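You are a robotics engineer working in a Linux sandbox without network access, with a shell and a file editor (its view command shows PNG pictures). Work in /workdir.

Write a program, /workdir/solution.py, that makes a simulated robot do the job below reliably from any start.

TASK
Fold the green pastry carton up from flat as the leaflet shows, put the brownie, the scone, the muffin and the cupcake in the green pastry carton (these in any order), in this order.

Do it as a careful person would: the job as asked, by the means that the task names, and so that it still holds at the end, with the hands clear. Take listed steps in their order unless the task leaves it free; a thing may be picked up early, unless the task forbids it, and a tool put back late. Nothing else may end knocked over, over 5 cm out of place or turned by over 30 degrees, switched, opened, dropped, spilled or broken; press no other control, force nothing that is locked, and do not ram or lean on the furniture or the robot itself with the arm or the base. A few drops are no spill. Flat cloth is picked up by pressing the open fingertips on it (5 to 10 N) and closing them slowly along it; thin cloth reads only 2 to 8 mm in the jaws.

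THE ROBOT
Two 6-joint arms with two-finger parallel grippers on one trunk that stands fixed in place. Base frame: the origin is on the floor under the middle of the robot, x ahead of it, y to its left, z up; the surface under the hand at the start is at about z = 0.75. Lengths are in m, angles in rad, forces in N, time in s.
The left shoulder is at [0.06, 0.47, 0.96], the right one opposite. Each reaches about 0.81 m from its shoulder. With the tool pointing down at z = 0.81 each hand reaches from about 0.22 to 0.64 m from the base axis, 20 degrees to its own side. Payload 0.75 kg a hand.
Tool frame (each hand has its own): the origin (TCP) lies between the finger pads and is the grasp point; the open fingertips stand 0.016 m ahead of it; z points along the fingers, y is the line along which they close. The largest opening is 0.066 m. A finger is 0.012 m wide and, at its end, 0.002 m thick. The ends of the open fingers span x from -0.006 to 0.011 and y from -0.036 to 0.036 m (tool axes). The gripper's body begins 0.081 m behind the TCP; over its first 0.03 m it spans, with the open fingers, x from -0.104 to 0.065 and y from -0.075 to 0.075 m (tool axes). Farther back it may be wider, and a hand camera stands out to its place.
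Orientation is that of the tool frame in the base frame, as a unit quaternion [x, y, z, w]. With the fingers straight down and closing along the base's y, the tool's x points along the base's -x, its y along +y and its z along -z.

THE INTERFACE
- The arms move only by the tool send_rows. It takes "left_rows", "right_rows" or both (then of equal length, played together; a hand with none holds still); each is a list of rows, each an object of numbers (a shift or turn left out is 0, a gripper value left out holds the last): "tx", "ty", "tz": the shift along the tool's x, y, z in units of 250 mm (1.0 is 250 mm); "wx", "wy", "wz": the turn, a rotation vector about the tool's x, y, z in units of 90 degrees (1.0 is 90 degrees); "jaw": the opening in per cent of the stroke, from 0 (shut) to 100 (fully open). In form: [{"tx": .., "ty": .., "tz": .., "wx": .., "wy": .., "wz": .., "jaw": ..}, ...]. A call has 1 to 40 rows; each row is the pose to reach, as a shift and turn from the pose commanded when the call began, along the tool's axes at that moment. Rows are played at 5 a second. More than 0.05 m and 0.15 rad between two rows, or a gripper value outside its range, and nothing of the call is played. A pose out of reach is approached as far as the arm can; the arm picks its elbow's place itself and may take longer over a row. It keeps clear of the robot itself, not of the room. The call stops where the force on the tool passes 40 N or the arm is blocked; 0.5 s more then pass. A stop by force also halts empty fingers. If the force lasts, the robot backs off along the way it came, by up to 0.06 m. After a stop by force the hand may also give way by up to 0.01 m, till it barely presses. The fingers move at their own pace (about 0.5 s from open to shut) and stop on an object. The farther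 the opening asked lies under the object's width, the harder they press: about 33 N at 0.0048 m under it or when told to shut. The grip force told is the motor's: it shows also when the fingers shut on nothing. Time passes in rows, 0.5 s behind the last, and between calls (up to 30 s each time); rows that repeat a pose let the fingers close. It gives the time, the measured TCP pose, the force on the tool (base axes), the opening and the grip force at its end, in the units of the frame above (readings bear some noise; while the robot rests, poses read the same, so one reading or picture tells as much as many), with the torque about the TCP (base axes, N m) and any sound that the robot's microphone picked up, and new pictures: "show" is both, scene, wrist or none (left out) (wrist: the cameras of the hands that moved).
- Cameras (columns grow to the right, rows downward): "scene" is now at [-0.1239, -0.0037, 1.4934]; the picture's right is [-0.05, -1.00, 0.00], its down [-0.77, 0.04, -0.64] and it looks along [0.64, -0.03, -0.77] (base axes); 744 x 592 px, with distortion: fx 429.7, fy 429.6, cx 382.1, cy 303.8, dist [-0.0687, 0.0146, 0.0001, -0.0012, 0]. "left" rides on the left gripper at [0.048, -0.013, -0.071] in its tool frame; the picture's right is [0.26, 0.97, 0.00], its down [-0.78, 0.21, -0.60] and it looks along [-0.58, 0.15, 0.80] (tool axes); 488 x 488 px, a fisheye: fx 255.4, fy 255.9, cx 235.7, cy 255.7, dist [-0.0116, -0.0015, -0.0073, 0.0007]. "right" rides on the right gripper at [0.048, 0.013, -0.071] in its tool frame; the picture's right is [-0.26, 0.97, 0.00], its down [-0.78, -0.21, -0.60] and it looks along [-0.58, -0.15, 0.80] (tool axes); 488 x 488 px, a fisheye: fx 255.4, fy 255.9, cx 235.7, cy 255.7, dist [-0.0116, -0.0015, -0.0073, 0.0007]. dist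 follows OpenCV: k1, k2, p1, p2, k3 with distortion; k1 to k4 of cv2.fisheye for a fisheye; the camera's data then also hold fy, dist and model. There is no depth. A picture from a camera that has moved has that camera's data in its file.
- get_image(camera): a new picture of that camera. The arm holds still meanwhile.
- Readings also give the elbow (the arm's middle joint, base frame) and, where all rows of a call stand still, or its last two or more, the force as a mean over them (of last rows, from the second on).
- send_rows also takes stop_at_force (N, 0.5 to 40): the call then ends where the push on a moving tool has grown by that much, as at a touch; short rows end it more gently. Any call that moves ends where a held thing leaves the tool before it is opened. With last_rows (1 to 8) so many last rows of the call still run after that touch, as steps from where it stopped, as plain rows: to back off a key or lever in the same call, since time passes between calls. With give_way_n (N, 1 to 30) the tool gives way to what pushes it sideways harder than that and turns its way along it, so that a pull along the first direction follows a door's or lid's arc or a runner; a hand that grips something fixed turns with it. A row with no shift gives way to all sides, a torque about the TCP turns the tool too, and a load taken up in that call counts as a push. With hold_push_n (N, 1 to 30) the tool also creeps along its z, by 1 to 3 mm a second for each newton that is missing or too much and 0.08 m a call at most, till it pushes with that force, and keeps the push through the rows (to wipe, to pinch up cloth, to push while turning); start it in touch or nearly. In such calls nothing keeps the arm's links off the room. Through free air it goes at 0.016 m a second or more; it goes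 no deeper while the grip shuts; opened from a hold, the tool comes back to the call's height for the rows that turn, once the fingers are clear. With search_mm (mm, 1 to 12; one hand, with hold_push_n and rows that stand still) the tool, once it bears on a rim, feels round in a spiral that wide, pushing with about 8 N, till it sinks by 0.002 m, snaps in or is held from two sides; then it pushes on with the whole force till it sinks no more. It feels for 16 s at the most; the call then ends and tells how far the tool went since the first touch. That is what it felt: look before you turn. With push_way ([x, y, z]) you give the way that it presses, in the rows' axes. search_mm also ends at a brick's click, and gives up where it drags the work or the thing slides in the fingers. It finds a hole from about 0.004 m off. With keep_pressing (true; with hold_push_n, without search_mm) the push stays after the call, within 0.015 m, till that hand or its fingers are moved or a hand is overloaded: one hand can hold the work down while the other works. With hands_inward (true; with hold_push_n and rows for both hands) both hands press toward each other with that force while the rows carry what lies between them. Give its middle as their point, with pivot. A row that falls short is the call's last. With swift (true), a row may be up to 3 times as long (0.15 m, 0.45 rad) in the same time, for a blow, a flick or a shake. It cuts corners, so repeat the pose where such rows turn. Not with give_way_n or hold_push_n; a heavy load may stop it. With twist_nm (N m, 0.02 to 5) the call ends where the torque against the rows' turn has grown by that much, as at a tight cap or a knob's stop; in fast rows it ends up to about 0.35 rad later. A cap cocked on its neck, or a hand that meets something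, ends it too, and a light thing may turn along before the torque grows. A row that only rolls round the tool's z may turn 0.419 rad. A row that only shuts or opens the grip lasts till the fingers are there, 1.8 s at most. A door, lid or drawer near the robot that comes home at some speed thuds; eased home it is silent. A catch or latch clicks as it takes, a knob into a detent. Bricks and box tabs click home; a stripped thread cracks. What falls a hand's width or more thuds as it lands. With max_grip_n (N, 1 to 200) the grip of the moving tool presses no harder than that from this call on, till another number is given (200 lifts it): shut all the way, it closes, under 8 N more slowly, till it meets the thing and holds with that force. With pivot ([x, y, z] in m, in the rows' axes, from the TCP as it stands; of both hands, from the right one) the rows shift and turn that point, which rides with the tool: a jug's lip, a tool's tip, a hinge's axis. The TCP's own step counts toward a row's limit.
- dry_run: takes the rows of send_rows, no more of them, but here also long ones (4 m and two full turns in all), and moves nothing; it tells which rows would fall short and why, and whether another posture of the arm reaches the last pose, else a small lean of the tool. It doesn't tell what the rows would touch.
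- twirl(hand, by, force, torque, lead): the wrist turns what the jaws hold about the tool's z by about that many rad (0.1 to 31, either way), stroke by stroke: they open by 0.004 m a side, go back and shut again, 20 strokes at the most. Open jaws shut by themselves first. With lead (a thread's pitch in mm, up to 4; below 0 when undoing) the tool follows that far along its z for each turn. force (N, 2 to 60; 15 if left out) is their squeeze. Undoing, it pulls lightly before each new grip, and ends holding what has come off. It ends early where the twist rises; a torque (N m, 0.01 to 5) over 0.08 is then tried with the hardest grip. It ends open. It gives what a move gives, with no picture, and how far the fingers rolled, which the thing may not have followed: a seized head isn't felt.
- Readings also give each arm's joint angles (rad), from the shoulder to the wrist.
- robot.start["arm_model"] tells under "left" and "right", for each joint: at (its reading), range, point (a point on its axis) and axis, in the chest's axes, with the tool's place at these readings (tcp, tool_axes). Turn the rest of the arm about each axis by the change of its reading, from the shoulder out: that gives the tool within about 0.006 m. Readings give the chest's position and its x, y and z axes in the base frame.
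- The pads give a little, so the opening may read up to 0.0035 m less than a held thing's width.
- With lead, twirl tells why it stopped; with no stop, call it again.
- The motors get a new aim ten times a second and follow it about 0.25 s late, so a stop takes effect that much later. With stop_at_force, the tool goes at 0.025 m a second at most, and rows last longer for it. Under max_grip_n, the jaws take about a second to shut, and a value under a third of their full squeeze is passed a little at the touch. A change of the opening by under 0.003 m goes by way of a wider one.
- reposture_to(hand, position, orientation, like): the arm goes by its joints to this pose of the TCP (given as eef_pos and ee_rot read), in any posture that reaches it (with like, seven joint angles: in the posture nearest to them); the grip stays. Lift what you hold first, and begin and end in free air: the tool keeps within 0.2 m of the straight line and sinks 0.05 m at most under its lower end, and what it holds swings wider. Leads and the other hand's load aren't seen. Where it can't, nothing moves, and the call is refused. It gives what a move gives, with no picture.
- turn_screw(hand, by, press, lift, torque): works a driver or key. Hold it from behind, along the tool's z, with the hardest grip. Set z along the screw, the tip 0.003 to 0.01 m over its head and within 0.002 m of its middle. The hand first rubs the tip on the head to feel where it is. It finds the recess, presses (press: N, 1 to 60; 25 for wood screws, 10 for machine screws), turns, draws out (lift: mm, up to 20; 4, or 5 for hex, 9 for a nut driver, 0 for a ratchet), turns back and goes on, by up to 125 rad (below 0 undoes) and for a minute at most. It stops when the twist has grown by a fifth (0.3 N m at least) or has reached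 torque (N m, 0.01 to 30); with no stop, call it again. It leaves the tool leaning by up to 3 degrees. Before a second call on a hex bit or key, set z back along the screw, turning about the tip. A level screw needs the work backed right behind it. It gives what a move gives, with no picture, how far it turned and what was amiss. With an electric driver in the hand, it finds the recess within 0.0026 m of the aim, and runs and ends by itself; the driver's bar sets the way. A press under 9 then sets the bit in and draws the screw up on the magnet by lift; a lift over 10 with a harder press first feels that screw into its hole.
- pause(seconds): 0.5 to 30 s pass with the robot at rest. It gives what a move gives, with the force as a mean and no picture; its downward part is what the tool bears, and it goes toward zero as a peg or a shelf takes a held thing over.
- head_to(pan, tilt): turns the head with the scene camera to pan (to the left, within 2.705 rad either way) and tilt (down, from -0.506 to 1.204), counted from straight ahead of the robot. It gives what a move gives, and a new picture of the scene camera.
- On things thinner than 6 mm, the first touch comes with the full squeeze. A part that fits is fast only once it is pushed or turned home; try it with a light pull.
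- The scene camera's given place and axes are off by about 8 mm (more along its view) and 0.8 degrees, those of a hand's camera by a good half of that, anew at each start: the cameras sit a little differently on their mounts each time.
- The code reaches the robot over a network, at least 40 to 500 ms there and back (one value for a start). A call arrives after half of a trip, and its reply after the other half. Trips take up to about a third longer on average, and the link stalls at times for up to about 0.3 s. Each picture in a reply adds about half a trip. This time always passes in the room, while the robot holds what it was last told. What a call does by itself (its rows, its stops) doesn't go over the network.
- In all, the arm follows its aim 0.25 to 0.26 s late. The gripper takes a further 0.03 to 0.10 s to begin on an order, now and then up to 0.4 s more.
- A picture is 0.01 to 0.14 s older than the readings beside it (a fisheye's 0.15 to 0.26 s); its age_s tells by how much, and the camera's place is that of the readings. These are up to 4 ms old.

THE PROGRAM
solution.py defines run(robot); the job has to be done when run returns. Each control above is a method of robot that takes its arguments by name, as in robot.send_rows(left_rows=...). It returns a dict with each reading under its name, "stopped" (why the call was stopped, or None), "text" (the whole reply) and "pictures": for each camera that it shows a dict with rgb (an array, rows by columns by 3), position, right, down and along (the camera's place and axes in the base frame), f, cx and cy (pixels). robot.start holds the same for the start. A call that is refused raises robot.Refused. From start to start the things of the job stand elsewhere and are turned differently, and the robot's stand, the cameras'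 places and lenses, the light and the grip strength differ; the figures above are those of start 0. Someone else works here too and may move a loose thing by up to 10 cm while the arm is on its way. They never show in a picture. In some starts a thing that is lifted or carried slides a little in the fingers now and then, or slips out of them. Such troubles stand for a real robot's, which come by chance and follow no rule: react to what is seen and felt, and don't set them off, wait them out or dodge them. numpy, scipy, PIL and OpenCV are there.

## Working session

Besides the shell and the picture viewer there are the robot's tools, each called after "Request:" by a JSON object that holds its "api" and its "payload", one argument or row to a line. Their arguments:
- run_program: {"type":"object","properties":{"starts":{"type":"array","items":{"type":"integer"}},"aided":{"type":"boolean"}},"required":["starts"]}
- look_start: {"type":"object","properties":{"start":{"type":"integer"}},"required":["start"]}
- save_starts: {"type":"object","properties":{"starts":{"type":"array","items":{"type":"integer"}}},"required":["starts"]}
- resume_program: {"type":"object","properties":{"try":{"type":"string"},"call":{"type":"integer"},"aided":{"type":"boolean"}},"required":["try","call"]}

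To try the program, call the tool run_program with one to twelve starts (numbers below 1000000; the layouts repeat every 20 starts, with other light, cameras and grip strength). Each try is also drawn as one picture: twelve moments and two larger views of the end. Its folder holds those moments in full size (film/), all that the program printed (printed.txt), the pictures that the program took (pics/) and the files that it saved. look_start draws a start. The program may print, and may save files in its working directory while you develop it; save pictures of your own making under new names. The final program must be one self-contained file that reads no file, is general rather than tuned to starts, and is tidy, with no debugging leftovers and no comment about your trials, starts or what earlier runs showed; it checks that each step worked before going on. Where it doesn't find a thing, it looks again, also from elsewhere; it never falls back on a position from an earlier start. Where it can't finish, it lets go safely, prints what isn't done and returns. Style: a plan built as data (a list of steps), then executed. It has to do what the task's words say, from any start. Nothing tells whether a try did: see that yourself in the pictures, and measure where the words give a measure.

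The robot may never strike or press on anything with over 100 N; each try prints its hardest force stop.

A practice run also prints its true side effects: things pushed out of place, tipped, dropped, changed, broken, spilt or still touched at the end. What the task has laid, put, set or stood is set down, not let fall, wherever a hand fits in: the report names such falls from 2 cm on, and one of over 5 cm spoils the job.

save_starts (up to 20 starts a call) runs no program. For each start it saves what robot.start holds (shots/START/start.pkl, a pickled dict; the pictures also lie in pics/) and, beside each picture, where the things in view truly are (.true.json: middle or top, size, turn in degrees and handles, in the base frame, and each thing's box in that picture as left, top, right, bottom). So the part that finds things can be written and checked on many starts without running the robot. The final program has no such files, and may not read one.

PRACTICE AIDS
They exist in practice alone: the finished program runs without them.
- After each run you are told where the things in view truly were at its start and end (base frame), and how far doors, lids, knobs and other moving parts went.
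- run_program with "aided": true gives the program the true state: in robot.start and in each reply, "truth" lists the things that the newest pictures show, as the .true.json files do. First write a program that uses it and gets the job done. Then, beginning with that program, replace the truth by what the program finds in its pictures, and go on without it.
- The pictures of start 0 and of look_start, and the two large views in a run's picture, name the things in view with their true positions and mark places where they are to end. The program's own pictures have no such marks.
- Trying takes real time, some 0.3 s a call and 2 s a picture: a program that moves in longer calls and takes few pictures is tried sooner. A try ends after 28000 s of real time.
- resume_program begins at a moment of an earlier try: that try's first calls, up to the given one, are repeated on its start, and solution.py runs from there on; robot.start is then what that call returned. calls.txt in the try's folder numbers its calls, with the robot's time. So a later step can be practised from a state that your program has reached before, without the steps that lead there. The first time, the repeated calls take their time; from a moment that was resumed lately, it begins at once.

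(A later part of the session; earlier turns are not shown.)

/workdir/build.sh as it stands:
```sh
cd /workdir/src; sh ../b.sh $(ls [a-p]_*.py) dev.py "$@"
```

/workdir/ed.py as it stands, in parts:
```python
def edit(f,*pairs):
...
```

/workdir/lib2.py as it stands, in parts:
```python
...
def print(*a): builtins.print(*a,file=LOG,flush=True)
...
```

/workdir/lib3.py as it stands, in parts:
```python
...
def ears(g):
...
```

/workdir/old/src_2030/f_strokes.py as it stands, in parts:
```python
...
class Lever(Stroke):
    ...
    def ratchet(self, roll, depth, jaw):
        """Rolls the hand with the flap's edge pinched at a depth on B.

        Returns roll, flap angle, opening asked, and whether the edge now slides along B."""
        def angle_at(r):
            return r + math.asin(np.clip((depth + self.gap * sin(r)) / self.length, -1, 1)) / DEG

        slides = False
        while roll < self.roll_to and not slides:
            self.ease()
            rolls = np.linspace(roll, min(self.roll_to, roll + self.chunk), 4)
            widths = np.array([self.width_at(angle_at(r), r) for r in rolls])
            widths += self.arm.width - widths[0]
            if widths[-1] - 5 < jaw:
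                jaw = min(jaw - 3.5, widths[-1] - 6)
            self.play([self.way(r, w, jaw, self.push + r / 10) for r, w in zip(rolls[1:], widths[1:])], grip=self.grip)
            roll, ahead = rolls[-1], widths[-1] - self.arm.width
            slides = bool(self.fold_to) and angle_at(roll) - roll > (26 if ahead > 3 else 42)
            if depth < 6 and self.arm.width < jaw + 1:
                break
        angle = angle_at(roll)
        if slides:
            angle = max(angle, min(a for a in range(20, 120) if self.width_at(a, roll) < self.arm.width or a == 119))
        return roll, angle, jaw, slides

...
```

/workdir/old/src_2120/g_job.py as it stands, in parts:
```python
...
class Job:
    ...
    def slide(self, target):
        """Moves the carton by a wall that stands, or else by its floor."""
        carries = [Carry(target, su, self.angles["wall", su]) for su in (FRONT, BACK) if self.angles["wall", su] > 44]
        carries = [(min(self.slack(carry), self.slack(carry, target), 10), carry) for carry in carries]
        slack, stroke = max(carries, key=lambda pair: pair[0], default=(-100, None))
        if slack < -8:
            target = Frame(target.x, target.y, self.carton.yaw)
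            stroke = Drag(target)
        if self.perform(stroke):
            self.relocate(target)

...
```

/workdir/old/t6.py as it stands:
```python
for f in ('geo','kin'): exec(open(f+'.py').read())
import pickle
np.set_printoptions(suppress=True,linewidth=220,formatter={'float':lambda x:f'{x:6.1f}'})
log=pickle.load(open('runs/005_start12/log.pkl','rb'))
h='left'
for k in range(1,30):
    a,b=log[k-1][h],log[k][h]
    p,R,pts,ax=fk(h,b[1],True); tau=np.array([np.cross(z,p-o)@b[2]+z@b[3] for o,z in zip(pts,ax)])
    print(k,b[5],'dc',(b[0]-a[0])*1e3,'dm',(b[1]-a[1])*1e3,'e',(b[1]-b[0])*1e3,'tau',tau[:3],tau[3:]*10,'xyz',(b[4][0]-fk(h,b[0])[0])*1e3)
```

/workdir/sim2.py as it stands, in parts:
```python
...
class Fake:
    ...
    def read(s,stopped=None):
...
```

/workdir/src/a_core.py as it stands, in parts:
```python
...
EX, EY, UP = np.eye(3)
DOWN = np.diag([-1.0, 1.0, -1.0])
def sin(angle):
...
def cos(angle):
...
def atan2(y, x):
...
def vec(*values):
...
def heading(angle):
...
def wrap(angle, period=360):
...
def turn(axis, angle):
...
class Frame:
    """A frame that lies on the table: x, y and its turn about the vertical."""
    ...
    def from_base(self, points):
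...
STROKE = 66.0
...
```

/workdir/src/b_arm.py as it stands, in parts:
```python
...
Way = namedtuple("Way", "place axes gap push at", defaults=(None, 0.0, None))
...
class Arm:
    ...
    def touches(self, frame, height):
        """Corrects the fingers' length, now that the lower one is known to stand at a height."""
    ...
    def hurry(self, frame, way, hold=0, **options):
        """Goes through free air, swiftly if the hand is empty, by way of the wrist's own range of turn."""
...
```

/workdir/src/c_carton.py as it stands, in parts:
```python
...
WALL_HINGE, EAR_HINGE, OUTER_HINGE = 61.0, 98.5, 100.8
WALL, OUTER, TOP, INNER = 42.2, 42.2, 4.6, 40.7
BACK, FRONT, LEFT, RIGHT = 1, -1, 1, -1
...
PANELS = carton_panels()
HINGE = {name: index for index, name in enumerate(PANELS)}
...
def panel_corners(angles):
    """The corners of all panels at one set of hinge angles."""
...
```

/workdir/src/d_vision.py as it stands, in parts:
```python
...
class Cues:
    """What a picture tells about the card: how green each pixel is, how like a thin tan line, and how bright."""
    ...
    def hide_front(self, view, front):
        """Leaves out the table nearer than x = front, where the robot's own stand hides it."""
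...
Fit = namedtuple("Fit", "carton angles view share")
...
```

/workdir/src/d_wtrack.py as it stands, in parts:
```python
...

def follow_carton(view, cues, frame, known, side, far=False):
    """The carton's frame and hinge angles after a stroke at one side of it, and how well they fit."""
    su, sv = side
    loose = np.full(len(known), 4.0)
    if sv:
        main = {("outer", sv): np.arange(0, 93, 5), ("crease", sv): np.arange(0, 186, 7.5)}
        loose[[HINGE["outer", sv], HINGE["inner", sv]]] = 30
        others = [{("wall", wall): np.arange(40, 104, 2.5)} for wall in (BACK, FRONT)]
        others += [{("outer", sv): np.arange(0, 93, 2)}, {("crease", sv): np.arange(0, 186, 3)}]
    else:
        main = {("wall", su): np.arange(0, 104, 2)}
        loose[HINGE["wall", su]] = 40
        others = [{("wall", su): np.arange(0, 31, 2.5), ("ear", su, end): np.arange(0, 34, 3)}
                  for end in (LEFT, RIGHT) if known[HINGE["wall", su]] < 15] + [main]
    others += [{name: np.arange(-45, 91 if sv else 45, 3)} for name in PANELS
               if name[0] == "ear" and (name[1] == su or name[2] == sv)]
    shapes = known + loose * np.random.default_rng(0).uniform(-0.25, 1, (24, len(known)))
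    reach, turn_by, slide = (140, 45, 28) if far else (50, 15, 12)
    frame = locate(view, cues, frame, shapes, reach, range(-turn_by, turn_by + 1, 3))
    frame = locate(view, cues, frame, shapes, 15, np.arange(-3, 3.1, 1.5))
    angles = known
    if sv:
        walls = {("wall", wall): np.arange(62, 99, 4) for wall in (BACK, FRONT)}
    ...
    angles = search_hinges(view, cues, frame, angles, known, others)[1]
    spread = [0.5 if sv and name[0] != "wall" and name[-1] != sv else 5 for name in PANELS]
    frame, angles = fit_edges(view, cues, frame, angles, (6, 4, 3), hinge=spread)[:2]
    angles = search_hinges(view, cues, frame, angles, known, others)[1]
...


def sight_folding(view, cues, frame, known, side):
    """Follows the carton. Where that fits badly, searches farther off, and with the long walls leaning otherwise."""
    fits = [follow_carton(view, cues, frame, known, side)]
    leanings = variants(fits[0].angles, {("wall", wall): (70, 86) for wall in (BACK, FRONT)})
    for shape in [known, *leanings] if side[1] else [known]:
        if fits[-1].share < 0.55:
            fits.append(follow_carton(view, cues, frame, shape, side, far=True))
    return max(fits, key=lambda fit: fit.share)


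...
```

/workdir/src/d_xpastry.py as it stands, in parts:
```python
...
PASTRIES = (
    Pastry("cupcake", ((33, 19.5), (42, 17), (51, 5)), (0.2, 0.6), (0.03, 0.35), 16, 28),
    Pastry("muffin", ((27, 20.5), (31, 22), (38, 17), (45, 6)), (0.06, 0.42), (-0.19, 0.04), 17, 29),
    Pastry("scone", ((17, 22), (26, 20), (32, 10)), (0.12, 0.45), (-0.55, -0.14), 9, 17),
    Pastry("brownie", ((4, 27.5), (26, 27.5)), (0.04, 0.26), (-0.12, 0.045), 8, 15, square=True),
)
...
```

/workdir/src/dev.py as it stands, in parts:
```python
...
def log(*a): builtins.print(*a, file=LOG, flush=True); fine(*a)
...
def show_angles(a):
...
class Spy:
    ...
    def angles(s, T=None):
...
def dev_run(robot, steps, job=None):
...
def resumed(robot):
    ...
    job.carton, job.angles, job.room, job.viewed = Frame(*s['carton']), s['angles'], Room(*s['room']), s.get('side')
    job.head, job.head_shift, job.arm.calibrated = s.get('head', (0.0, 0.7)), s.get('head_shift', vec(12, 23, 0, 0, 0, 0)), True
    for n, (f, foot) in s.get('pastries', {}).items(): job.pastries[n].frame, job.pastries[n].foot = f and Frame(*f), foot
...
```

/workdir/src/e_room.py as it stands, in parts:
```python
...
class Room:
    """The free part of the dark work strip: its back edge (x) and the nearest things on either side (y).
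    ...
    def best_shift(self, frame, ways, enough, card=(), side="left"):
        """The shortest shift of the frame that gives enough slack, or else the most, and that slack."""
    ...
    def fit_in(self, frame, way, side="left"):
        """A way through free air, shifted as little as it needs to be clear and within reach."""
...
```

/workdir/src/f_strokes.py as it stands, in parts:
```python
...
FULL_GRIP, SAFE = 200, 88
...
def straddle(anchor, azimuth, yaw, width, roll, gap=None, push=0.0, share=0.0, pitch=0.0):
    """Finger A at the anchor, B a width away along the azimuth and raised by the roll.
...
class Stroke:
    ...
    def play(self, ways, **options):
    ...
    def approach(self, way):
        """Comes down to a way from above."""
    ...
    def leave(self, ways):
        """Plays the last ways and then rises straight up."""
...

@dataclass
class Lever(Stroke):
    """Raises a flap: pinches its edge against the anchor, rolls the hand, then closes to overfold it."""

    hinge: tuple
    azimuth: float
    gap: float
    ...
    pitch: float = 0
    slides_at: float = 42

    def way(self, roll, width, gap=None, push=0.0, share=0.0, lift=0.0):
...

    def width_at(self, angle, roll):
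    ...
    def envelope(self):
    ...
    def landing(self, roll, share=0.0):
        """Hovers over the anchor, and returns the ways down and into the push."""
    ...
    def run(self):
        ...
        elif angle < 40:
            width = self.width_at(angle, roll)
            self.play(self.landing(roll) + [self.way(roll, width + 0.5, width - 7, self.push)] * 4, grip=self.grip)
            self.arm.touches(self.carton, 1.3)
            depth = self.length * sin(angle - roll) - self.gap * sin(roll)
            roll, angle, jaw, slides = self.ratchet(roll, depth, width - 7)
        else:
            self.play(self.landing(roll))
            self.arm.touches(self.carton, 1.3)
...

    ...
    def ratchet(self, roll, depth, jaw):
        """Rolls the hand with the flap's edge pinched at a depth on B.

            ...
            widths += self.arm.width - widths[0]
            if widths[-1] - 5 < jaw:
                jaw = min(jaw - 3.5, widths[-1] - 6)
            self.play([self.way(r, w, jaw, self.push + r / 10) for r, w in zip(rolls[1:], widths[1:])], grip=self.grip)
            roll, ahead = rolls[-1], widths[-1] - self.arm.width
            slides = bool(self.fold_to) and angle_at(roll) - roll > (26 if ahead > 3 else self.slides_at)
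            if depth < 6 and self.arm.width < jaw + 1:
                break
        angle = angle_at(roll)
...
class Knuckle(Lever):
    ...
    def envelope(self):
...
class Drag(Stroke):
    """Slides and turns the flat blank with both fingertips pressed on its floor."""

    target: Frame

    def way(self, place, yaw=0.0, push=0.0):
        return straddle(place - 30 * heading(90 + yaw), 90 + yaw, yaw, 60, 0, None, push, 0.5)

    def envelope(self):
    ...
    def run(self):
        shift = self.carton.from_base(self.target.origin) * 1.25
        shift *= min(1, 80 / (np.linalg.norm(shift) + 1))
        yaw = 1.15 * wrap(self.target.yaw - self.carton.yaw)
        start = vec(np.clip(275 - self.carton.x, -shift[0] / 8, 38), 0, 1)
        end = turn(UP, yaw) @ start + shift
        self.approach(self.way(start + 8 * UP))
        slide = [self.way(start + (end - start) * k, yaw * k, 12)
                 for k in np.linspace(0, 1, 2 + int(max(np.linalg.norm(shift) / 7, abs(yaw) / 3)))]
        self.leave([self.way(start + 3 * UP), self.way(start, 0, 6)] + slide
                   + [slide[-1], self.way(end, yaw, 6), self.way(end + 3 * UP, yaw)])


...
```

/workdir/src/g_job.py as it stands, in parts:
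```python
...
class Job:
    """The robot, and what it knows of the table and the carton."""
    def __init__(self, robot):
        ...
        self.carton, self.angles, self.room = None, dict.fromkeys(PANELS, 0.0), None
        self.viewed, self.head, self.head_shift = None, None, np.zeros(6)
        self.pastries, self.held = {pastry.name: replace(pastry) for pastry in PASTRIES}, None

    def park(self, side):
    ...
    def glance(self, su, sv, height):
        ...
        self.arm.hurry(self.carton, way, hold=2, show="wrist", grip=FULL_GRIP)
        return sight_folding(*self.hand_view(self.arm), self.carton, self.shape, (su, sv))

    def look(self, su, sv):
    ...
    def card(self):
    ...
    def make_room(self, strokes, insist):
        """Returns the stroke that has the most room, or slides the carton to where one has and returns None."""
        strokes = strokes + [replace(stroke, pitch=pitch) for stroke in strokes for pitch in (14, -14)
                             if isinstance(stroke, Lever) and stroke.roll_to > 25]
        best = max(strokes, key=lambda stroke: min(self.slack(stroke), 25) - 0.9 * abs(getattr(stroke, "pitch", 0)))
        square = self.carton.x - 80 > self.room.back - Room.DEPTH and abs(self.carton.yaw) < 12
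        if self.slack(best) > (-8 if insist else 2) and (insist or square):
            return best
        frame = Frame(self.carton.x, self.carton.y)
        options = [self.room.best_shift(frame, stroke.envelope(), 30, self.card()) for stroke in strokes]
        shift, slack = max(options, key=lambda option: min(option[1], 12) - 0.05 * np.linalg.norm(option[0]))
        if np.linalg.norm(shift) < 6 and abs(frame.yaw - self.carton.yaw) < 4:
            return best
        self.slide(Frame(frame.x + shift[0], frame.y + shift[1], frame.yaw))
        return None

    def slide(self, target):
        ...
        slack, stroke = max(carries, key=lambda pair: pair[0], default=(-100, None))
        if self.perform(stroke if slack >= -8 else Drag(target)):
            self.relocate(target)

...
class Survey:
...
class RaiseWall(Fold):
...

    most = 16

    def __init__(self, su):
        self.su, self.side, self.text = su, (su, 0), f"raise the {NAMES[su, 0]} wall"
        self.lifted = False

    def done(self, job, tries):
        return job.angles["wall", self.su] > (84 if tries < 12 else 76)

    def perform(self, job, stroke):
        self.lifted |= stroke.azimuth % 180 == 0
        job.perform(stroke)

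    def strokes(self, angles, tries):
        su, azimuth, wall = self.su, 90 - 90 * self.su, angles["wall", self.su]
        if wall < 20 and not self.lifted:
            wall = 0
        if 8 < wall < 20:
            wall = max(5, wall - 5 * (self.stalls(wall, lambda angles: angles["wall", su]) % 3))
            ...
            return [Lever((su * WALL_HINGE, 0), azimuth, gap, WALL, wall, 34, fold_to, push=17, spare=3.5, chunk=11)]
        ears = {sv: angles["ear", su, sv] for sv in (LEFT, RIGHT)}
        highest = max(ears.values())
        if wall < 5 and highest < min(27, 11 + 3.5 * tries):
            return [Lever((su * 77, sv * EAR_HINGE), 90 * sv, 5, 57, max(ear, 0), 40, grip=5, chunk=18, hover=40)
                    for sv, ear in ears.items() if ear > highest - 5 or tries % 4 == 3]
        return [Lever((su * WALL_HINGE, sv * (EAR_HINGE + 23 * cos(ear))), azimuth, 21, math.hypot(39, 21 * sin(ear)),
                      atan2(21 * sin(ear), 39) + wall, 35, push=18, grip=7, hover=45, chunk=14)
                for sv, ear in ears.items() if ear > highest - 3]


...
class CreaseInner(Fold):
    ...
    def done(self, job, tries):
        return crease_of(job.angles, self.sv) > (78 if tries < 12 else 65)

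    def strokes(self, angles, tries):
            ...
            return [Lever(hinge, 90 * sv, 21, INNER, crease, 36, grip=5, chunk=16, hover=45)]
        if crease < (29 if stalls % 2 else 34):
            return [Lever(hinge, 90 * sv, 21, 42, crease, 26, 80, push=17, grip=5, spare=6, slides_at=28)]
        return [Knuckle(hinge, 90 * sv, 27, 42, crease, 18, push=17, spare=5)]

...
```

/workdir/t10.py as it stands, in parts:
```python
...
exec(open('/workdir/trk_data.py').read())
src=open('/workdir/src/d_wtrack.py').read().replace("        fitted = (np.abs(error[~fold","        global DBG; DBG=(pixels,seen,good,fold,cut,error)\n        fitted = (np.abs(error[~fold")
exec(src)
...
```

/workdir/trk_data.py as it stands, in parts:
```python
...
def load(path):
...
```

```bash
cd /workdir
cat lib.py | head -30; cat t6.py | head -30; ls shots/0 shots/0/pics; grep -h "  cal " runs/06*/log.txt | sed 's/.*carton/carton/' | sort -u | cut -c1-100
```

```text
import pickle,glob,json,time,sys
for f in ('a_core','b_arm','c_carton','d_vision','d_wtrack','d_xpastry','e_room','f_strokes','f_xpack','g_job'): exec(open(f'/workdir/src/{f}.py').read())
np.set_printoptions(suppress=True,linewidth=220)
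class Rb:
    def __init__(s,r): s.start=r
def things(r): return {x['name'].replace('green pastry ', ''): x for x in (r.get('truth') or [])}
exec(open('lib.py').read())
for s in range(20):
    t=json.load(open('shots/%d/pics/000_scene.true.json'%s)); t=t if isinstance(t,list) else t['things']; T={x['name']:x for x in t}
    r=pickle.load(open('shots/%d/start.pkl'%s,'rb')); arms={k:Arm(Rb(r),k) for k in SIDE}
    W=[replace(p,frame=Frame(*np.array(T[p.name]['centre'][:2])*1e3,T[p.name]['yaw'])) for p in PASTRIES]
    px,py=np.mean([p.frame.origin[:2] for p in W],0); pyaw=wrap(T['brownie']['yaw'],90); right=py+95*(cos(pyaw)+abs(sin(pyaw)))-4
    E=441 if px<350 else 495 if px<400 else 546; out=[]; t0=time.time()
    for dx in (0,20,40):
        plan=plan_packing(arms,W,[],Frame(max(E-195,265)+dx,right+114,0),E)
        out.append(' '.join('%s%d:%d%+d %.0f'%(t.side[0],t.lean,t.place[0]>0,np.sign(t.place[1]),min(t.pick.margin,t.put.margin)) if t.side else '----' for t in plan))
    print(s,' | '.join(out),'t%.1f'%(time.time()-t0),flush=True)
shots/0:
pics
start.pkl

shots/0/pics:
000_left.json
000_left.png
000_left.true.json
000_right.json
000_right.png
000_right.true.json
000_scene.json
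000_scene.png
000_scene.true.json
carton 271.4 163.6 3.5 true 284.6 170.6 4.3 room 429 366 -46 -13
carton 308.2 218.2 15.9 true 306.4 213.8 15.8 room 442 564 -32 3
carton 313.4 278.4 -23.3 true 314.0 276.6 -22.9 room 443 524 40 -1
carton 313.4 278.7 -23.5 true 314.0 276.6 -22.9 room 443 525 41 -1
carton 325.0 312.3 -9.8 true 333.4 318.4 -8.9 room 435 598 78 -9
carton 338.5 155.5 -20.6 true 332.2 151.8 -21.3 room 453 357 -131 7
carton 378.5 266.5 15.8 true 377.2 256.6 14.7 room 501 540 4 2
carton 401.0 120.2 19.3 true 410.0 129.2 20.9 room 535 330 -106 -10
carton 402.4 249.9 25.2 true 405.2 246.8 25.6 room 544 508 -40 -2
carton 414.2 197.6 -24.7 true 421.0 205.2 -23.3 room 540 436 -80 -8
carton 452.6 214.0 -6.3 true 439.7 194.2 -8.1 room 555 480 -12 13
carton 453.1 214.0 -6.5 true 439.7 194.2 -8.1 room 555 480 -12 13
```

```bash
cd /workdir; cat > t24.py <<'E'
exec(open('lib.py').read())
LAY=[(287,125,7),(405,247,26),(285,171,4),(333,318,-9),(315,169,2),(336,135,2),(317,182,-13),(377,257,14),(440,225,5),(332,152,-21),(421,205,-23),(314,277,-23),(384,145,5),(306,214,16),(410,129,21),(412,254,14),(340,170,-11),(404,223,-6),(440,194,-8),(409,267,0)]
def variants_of(s): return [s]+[replace(s,pitch=p) for p in (14,-14)]
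def best(room,f,strokes,card): return max(room.best_shift(f,v.envelope(),30,card)[1] for s in strokes for v in variants_of(s))
for n,(x,y,psi) in enumerate(LAY):
    t=json.load(open('shots/%d/pics/000_scene.true.json'%n)); t=t if isinstance(t,list) else t['things']; T={k['name']:k for k in t}
    px,py=np.mean([np.array(T[p.name]['centre'][:2])*1e3 for p in PASTRIES],0); pyaw=wrap(T['brownie']['yaw'],90); right=py+95*(cos(pyaw)+abs(sin(pyaw)))+2
    E=442 if px<350 else 497 if px<400 else 546
    room=Room(E,y+205,right,0); card=[panel_corners(np.zeros(12))]; out=[]
    for su in (BACK,):
        az=90-90*su
        for sv in (LEFT,RIGHT):
            f=Frame(x,y,psi+3*sv*su)
            a=best(room,Frame(x,y,psi),[Lever((su*77,sv*EAR_HINGE),90*sv,5,57,0,40)],card)
            b=best(room,f,[Lever((su*WALL_HINGE,sv*(EAR_HINGE+22)),az,21,39.5,9,35)],card)
            c=best(room,f,[Lever((su*WALL_HINGE,0),az,22,WALL,18,37)],card)
            d=best(room,f,[Lever((su*WALL_HINGE,0),az,27,WALL,34,34,135)],card)
            out.append('%4.0f %4.0f %4.0f %4.0f'%(a,b,c,d))
    print(n,(x,y,psi),E,round(right),' | '.join(out))
E
OMP_NUM_THREADS=1 python3 t24.py
```

```text
0 (287, 125, 7) 442 -123   21   27   26   23 |    7   23   26   23
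1 (405, 247, 26) 546 -35   10    6    6    6 |   -5   -5   14   14
2 (285, 171, 4) 442 -38    5   11   11   11 |   10   16   16   16
3 (333, 318, -9) 442 90   18   15   20   19 |   18   11   17   15
4 (315, 169, 2) 442 -16   -5    0    0    0 |    3    3    3    3
5 (336, 135, 2) 497 -90   15   20   20   20 |   12   19   24   24
6 (317, 182, -13) 442 -11    0    1    1    1 |    0    0    0    0
7 (377, 257, 14) 497 5   18   23   22   23 |    8   15   26   29
8 (440, 225, 5) 546 -9   16   21   23   23 |   21   27   27   27
9 (332, 152, -21) 442 -132    6    3   13    7 |   18  -10    5   -1
10 (421, 205, -23) 546 -68    0   -0   19   19 |   14   10   10   10
11 (314, 277, -23) 442 40    1   -1   10    6 |   13  -12    1   -4
12 (384, 145, 5) 497 -75    8   14   15   15 |    8   19   19   19
13 (306, 214, 16) 442 -32   13   13   19   19 |   -2   11   26   25
14 (410, 129, 21) 546 -90   -1    7   12   12 |  -12   -7   13   13
15 (412, 254, 14) 546 -20   30   25   21   25 |   12   16   28   29
16 (340, 170, -11) 442 -91   28   22   20   17 |   24    9   16   13
17 (404, 223, -6) 497 4   15   18   18   18 |   16   14   14   14
18 (440, 194, -8) 546 -28   16   18   18   18 |   16   15   15   15
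19 (409, 267, 0) 497 -108   32   31   31   31 |   33   30   30   31
```

```bash
cd /workdir; python3 - <<'E'
from ed import edit
edit('f_strokes.py',
('''    """Slides and turns the flat blank with both fingertips pressed on its floor."""

    target: Frame

    def way(self, place, yaw=0.0, push=0.0):
        return straddle(place - 30 * heading(90 + yaw), 90 + yaw, yaw, 60, 0, None, push, 0.5)
''','''    """Slides the flat blank with both fingertips pressed on its floor. It cannot be turned that way."""

    target: Frame

    GIVE = 10  # of the arm, before the card moves

    def way(self, place, push=0.0):
        return straddle(place - 30 * EY, 90, 0, 60, 0, None, push, 0.5)
'''),
('''        shift = self.carton.from_base(self.target.origin) * 1.25
        shift *= min(1, 80 / (np.linalg.norm(shift) + 1))
        yaw = 1.15 * wrap(self.target.yaw - self.carton.yaw)
        start = vec(np.clip(275 - self.carton.x, -shift[0] / 8, 38), 0, 1)
        end = turn(UP, yaw) @ start + shift
        self.approach(self.way(start + 8 * UP))
        slide = [self.way(start + (end - start) * k, yaw * k, 12)
                 for k in np.linspace(0, 1, 2 + int(max(np.linalg.norm(shift) / 7, abs(yaw) / 3)))]
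        self.leave([self.way(start + 3 * UP), self.way(start, 0, 6)] + slide
                   + [slide[-1], self.way(end, yaw, 6), self.way(end + 3 * UP, yaw)])
''','''        shift = self.carton.from_base(self.target.origin)
        length = min(80, np.linalg.norm(shift) + self.GIVE)
        shift *= length / (np.linalg.norm(shift) + 0.1)
        start = vec(np.clip(275 - self.carton.x, -shift[0] / 8, 38), 0, 1)
        end = start + shift
        self.approach(self.way(start + 8 * UP))
        slide = [self.way(start + shift * k, 12) for k in np.linspace(0, 1, 2 + int(length / 7))]
        self.leave([self.way(start + 3 * UP), self.way(start, 6)] + slide
                   + [slide[-1], self.way(end, 6), self.way(end + 3 * UP)])
'''),
('''    """Raises a flap: pinches its edge against the anchor, rolls the hand, then closes to overfold it."""
''','''    """Raises a flap: pinches its edge against the anchor, rolls the hand, then closes to overfold it.

    With shut_to, the light pinch itself closes that far as soon as the edge slides along B."""
'''),
('''    slides_at: float = 42
''','''    shut_to: float = None
'''),
('''            width = self.width_at(angle, roll)
            self.play(self.landing(roll) + [self.way(roll, width + 0.5, width - 7, self.push)] * 4, grip=self.grip)
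            self.arm.touches(self.carton, 1.3)
            depth = self.length * sin(angle - roll) - self.gap * sin(roll)
            roll, angle, jaw, slides = self.ratchet(roll, depth, width - 7)
''','''            width = self.width_at(angle, roll)
            jaw = self.shut_to or width - 7
            self.play(self.landing(roll) + [self.way(roll, width + 0.5, jaw, self.push)] * 4, grip=self.grip)
            self.arm.touches(self.carton, 1.3)
            depth = self.length * sin(angle - roll) - self.gap * sin(roll)
            roll, angle, jaw, slides = self.ratchet(roll, depth, jaw)
'''),
('''            if widths[-1] - 5 < jaw:
''','''            if widths[-1] - 5 < jaw and not self.shut_to:
'''),
('''(26 if ahead > 3 else self.slides_at)
            if depth < 6 and self.arm.width < jaw + 1:
''','''(26 if ahead > 3 else 42)
            if (depth < 6 or self.shut_to) and self.arm.width < jaw + 1:
'''))
edit('g_job.py',
('''        square = self.carton.x - 80 > self.room.back - Room.DEPTH and abs(self.carton.yaw) < 12
        if self.slack(best) > (-8 if insist else 2) and (insist or square):
            return best
        frame = Frame(self.carton.x, self.carton.y)
        options = [self.room.best_shift(frame, stroke.envelope(), 30, self.card()) for stroke in strokes]
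        shift, slack = max(options, key=lambda option: min(option[1], 12) - 0.05 * np.linalg.norm(option[0]))
        if np.linalg.norm(shift) < 6 and abs(frame.yaw - self.carton.yaw) < 4:
            return best
        self.slide(Frame(frame.x + shift[0], frame.y + shift[1], frame.yaw))
        return None
''','''        stands = any(self.angles["wall", su] > 44 for su in (FRONT, BACK))
        frame = Frame(self.carton.x, self.carton.y, 0 if stands else self.carton.yaw)
        askew = abs(frame.yaw - self.carton.yaw)
        well_placed = frame.x - 80 > self.room.back - Room.DEPTH and askew < 12
        if self.slack(best) > (-8 if insist else 2) and (insist or well_placed):
            return best
        shift = self.roomiest(frame, strokes)[0]
        if np.linalg.norm(shift) < 6 and askew < 4:
            return best
        self.slide(Frame(frame.x + shift[0], frame.y + shift[1], frame.yaw))
        return None

    def roomiest(self, frame, strokes):
        """The shift of the carton that suits one of the strokes best, and the slack that it gives."""
        options = [self.room.best_shift(frame, stroke.envelope(), 30, self.card()) for stroke in strokes]
        return max(options, key=lambda option: min(option[1], 12) - 0.05 * np.linalg.norm(option[0]))
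'''),
('''        strokes = strokes + [replace(stroke, pitch=pitch) for stroke in strokes for pitch in (14, -14)
                             if isinstance(stroke, Lever) and stroke.roll_to > 25]
        best =''','''        strokes = with_leans(strokes)
        best ='''),
('''        if self.perform(stroke if slack >= -8 else Drag(target)):
''','''        if slack < -8:
            target = Frame(target.x, target.y, self.carton.yaw)
            stroke = Drag(target)
        if self.perform(stroke):
'''),
('''        self.viewed, self.head, self.head_shift = None, None, np.zeros(6)
''','''        self.viewed, self.head, self.head_shift = None, None, np.zeros(6)
        self.flat = {("wall", BACK), ("wall", FRONT)}
'''),
('''self.carton, self.shape, (su, sv))
''','''self.carton, self.shape, (su, sv), self.flat)
'''),
('''        self.lifted = False

    def done(self, job, tries):
        return job.angles["wall", self.su] > (84 if tries < 12 else 76)

    def perform(self, job, stroke):
        self.lifted |= stroke.azimuth % 180 == 0
        job.perform(stroke)

    def strokes(self, angles, tries):
        su, azimuth, wall = self.su, 90 - 90 * self.su, angles["wall", self.su]
        if wall < 20 and not self.lifted:
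            wall = 0
''','''        self.azimuth, self.sv = 90 - 90 * su, None

    def done(self, job, tries):
        return job.angles["wall", self.su] > (84 if tries < 14 else 76)

    def prepare(self, job):
        def slack(sv):
            return min(job.roomiest(job.carton, with_leans([stroke]))[1]
                       for stroke in (self.lift_ear(sv, 0), self.lift_by_ear(sv, 18, 0)))

        if self.sv is None:
            self.sv = LEFT if slack(LEFT) > min(slack(RIGHT) - 4, 10) else RIGHT
        elif len(self.history) == 7 and job.angles["wall", self.su] < 16:
            self.sv = -self.sv

    def perform(self, job, stroke):
        if stroke.azimuth == self.azimuth:
            job.flat.discard(("wall", self.su))
        job.perform(stroke)

    def lift_ear(self, sv, ear):
        return Lever((self.su * 77, sv * EAR_HINGE), 90 * sv, 5, 57, max(ear, 0), 40, grip=5, chunk=18, hover=40)

    def lift_by_ear(self, sv, ear, wall):
        return Lever((self.su * WALL_HINGE, sv * (EAR_HINGE + 23 * cos(ear))), self.azimuth, 21,
                     math.hypot(39, 21 * sin(ear)), atan2(21 * sin(ear), 39) + wall, 35, push=18, grip=7, hover=45)

    def strokes(self, angles, tries):
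        su, azimuth, wall = self.su, self.azimuth, angles["wall", self.su]
'''),
('''        ears = {sv: angles["ear", su, sv] for sv in (LEFT, RIGHT)}
        highest = max(ears.values())
        if wall < 5 and highest < min(27, 11 + 3.5 * tries):
            return [Lever((su * 77, sv * EAR_HINGE), 90 * sv, 5, 57, max(ear, 0), 40, grip=5, chunk=18, hover=40)
                    for sv, ear in ears.items() if ear > highest - 5 or tries % 4 == 3]
        return [Lever((su * WALL_HINGE, sv * (EAR_HINGE + 23 * cos(ear))), azimuth, 21, math.hypot(39, 21 * sin(ear)),
                      atan2(21 * sin(ear), 39) + wall, 35, push=18, grip=7, hover=45, chunk=14)
                for sv, ear in ears.items() if ear > highest - 3]
''','''        ear = angles["ear", su, self.sv]
        if wall < 5 and ear < min(22, 10 + 2.5 * tries):
            return [self.lift_ear(self.sv, ear)]
        return [self.lift_by_ear(self.sv, ear, wall)]
'''),
('''    most = 16

    def __init__(self, su):''','''    most = 20

    def __init__(self, su):'''),
('''    most = 16

    def __init__(self, sv):''','''    most = 22

    def __init__(self, sv):'''),
('''(78 if tries < 12 else 65)''','''(78 if tries < 16 else 65)'''),
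('''        if crease < (29 if stalls % 2 else 34):
            return [Lever(hinge, 90 * sv, 21, 42, crease, 26, 80, push=17, grip=5, spare=6, slides_at=28)]
''','''        if crease < (30 if stalls % 3 == 2 else 35):
            return [Lever(hinge, 90 * sv, 21, 42, crease, 26, push=17, grip=5, spare=6, chunk=12, shut_to=32)]
'''))
edit('f_strokes.py',
('''@dataclass
class Knuckle(Lever):''','''def with_leans(strokes):
    """The strokes, and those that roll far also with the hand leaning to either side."""
    return strokes + [replace(stroke, pitch=pitch) for stroke in strokes for pitch in (14, -14)
                      if isinstance(stroke, Lever) and stroke.roll_to > 25]


@dataclass
class Knuckle(Lever):'''))
edit('d_wtrack.py',
('''def follow_carton(view, cues, frame, known, side, far=False):
    """The carton's frame and hinge angles after a stroke at one side of it, and how well they fit."""
    su, sv = side
    loose = np.full(len(known), 4.0)
''','''def follow_carton(view, cues, frame, known, side, flat, far=False):
    """The carton's frame and hinge angles after a stroke at one side of it, and how well they fit.

    The walls named in flat have not been touched yet."""
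    su, sv = side
    loose = np.full(len(known), 4.0)
'''),
('''    else:
        main = {("wall", su): np.arange(0, 104, 2)}
''','''    elif ("wall", su) in flat:
        main, others = {("wall", su): [0]}, []
    else:
        main = {("wall", su): np.arange(0, 104, 2)}
'''),
('''    spread = [0.5 if sv and name[0] != "wall" and name[-1] != sv else 5 for name in PANELS]
''','''    spread = [0.1 if name in flat else 0.5 if sv and name[0] != "wall" and name[-1] != sv else 5 for name in PANELS]
'''),
('''def sight_folding(view, cues, frame, known, side):''','''def sight_folding(view, cues, frame, known, side, flat):'''),
('''    fits = [follow_carton(view, cues, frame, known, side)]''','''    fits = [follow_carton(view, cues, frame, known, side, flat)]'''),
('''shape, side, far=True))''','''shape, side, flat, far=True))'''))
edit('dev.py',
('''    job.head, job.head_shift, job.arm.calibrated =''','''    job.flat = {k for k in job.flat if job.angles[k] < 5}
    job.head, job.head_shift, job.arm.calibrated ='''))
E
cat > t25.py <<'E'
import sys
exec(open('/workdir/trk_data.py').read())
from multiprocessing import Pool
cv2.setNumThreads(1)
def one(path):
    c=load(path); su,sv=c.side
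    if sv or c.angles['wall',su]>2: return
    cues=Cues(c.picture,'left').hide_front(c.view,186+c.s['room'][3])
    flat={k for k in PANELS if k[0]=='wall' and c.angles[k]<2}
    known=np.array([0 if k in flat else c.before_angles[k] for k in PANELS])
    f=sight_folding(c.view,cues,c.before,known,c.side,flat)
    return c.name+' %.2f(%s)'%(f.share,'%.0f,%.0f'%tuple(c.true.from_base(f.carton.origin)[:2]))+' '.join(' %.0f/%.0f'%(f.angles[HINGE['ear',su,e]],c.angles['ear',su,e]) for e in (1,-1))
if __name__=='__main__':
    paths=sorted(p for pat in sys.argv[1].split(',') for p in glob.glob('/workdir/runs/%s/look_*.pkl'%pat))
    with Pool(2) as p: print(' | '.join(r[5:] for r in p.imap(one,paths,2) if r))
E
OMP_NUM_THREADS=1 python3 t25.py '063_start31,064_start31,064_start29,063_start27'
cat > src/x4.py <<'E'
def true_glance(job, su, sv, height):
    way = job.room.fit_in(job.carton, Way(vec(0, 100 * sv, 130), DOWN, STROKE))
    job.arm.hurry(job.carton, way, hold=1, grip=FULL_GRIP)
    spy = job.robot; f = spy.frame() or job.carton; a = {**job.angles, **spy.angles(spy.truth)}
    log('    at %.0f,%.0f,%.0f' % (f.x, f.y, f.yaw), show_angles(a), '')
    return Fit(f, vec(*a.values()), None, 1.0)
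Job.glance = true_glance
def run(robot): dev_run(robot, [Survey(), CreaseInner(RIGHT), CreaseInner(LEFT)])
E
sh build.sh x4.py
```

```text
27:14 0.80(-0,-0) 1/0  -1/0 | 27:21 0.82(-0,0) 17/16  -1/0 | 27:74 0.75(1,1) 1/0  2/0 | 27:81 0.71(-2,3) 2/0  11/8 | 27:89 0.73(-0,0) 1/1  23/24 | 27:94 0.77(-0,1) 1/0  26/24 | 31:14 0.61(1,1) -0/0  0/0 | 31:21 0.62(1,1) 0/0  3/3 | 31:28 0.59(1,1) -1/0  19/19 | 31:38 0.62(1,1) -2/1  19/19 | 31:42 0.63(2,1) -3/1  19/19 | 31:46 0.60(2,0) 2/1  19/19 | 31:50 0.60(2,1) -2/0  18/18 | 31:58 0.63(2,1) -2/0  19/20 | 31:66 0.62(2,1) -2/0  19/20 | 31:74 0.63(2,1) -2/0  20/20 | 31:82 0.60(2,1) -2/0  19/20 | 31:90 0.61(2,2) -2/0  19/20 | 31:94 0.62(2,1) -3/0  20/20 | 31:98 0.61(2,0) 2/0  19/19 | 31:105 0.63(2,1) 2/0  19/19 | 31:112 0.64(2,1) 1/0  19/19 | 31:116 0.62(2,1) 1/0  19/19 | 29:14 0.92(0,-1) -1/0  1/0 | 29:18 0.81(0,0) -2/0  0/0 | 29:22 0.86(0,0) -1/0  1/0 | 29:26 0.80(0,-0) -1/0  0/0 | 29:33 0.87(-0,-0) -1/0  19/18 | 29:37 0.80(1,-1) 1/0  19/18 | 29:41 0.82(1,-1) 1/0  19/18 | 29:45 0.84(1,-0) 1/0  19/18 | 29:142 0.84(-1,-1) 1/1  1/0 | 29:151 0.88(-1,-1) 13/13  1/0 | 29:156 0.89(-1,0) 14/13  1/0 | 29:164 0.84(-1,-0) 26/25  1/0 | 31:14 0.61(1,1) -1/0  -0/0 | 31:18 0.71(1,-0) 1/0  -2/0 | 31:22 0.68(2,1) 0/0  -2/0 | 31:26 0.70(1,0) -1/0  -2/0 | 31:33 0.60(1,1) -2/0  3/3 | 31:37 0.72(1,-1) 1/0  1/3 | 31:41 0.73(1,-1) 1/0  1/3 | 31:45 0.73(1,-0) 0/0  0/3 | 31:52 0.59(1,1) -2/0  19/19 | 31:56 0.68(1,-1) 1/0  16/19 | 31:60 0.71(1,-1) 1/0  16/18 | 31:64 0.73(0,-1) 2/0  16/18 | 31:72 0.74(0,0) 1/0  29/44 | 31:79 0.74(1,-0) 1/0  33/43 | 31:86 0.77(1,-0) 1/0  31/43 | 31:90 0.69(0,-1) 2/0  32/43 | 31:97 0.77(1,-0) 0/0  32/43 | 31:101 0.66(0,-1) 1/0  32/43
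```

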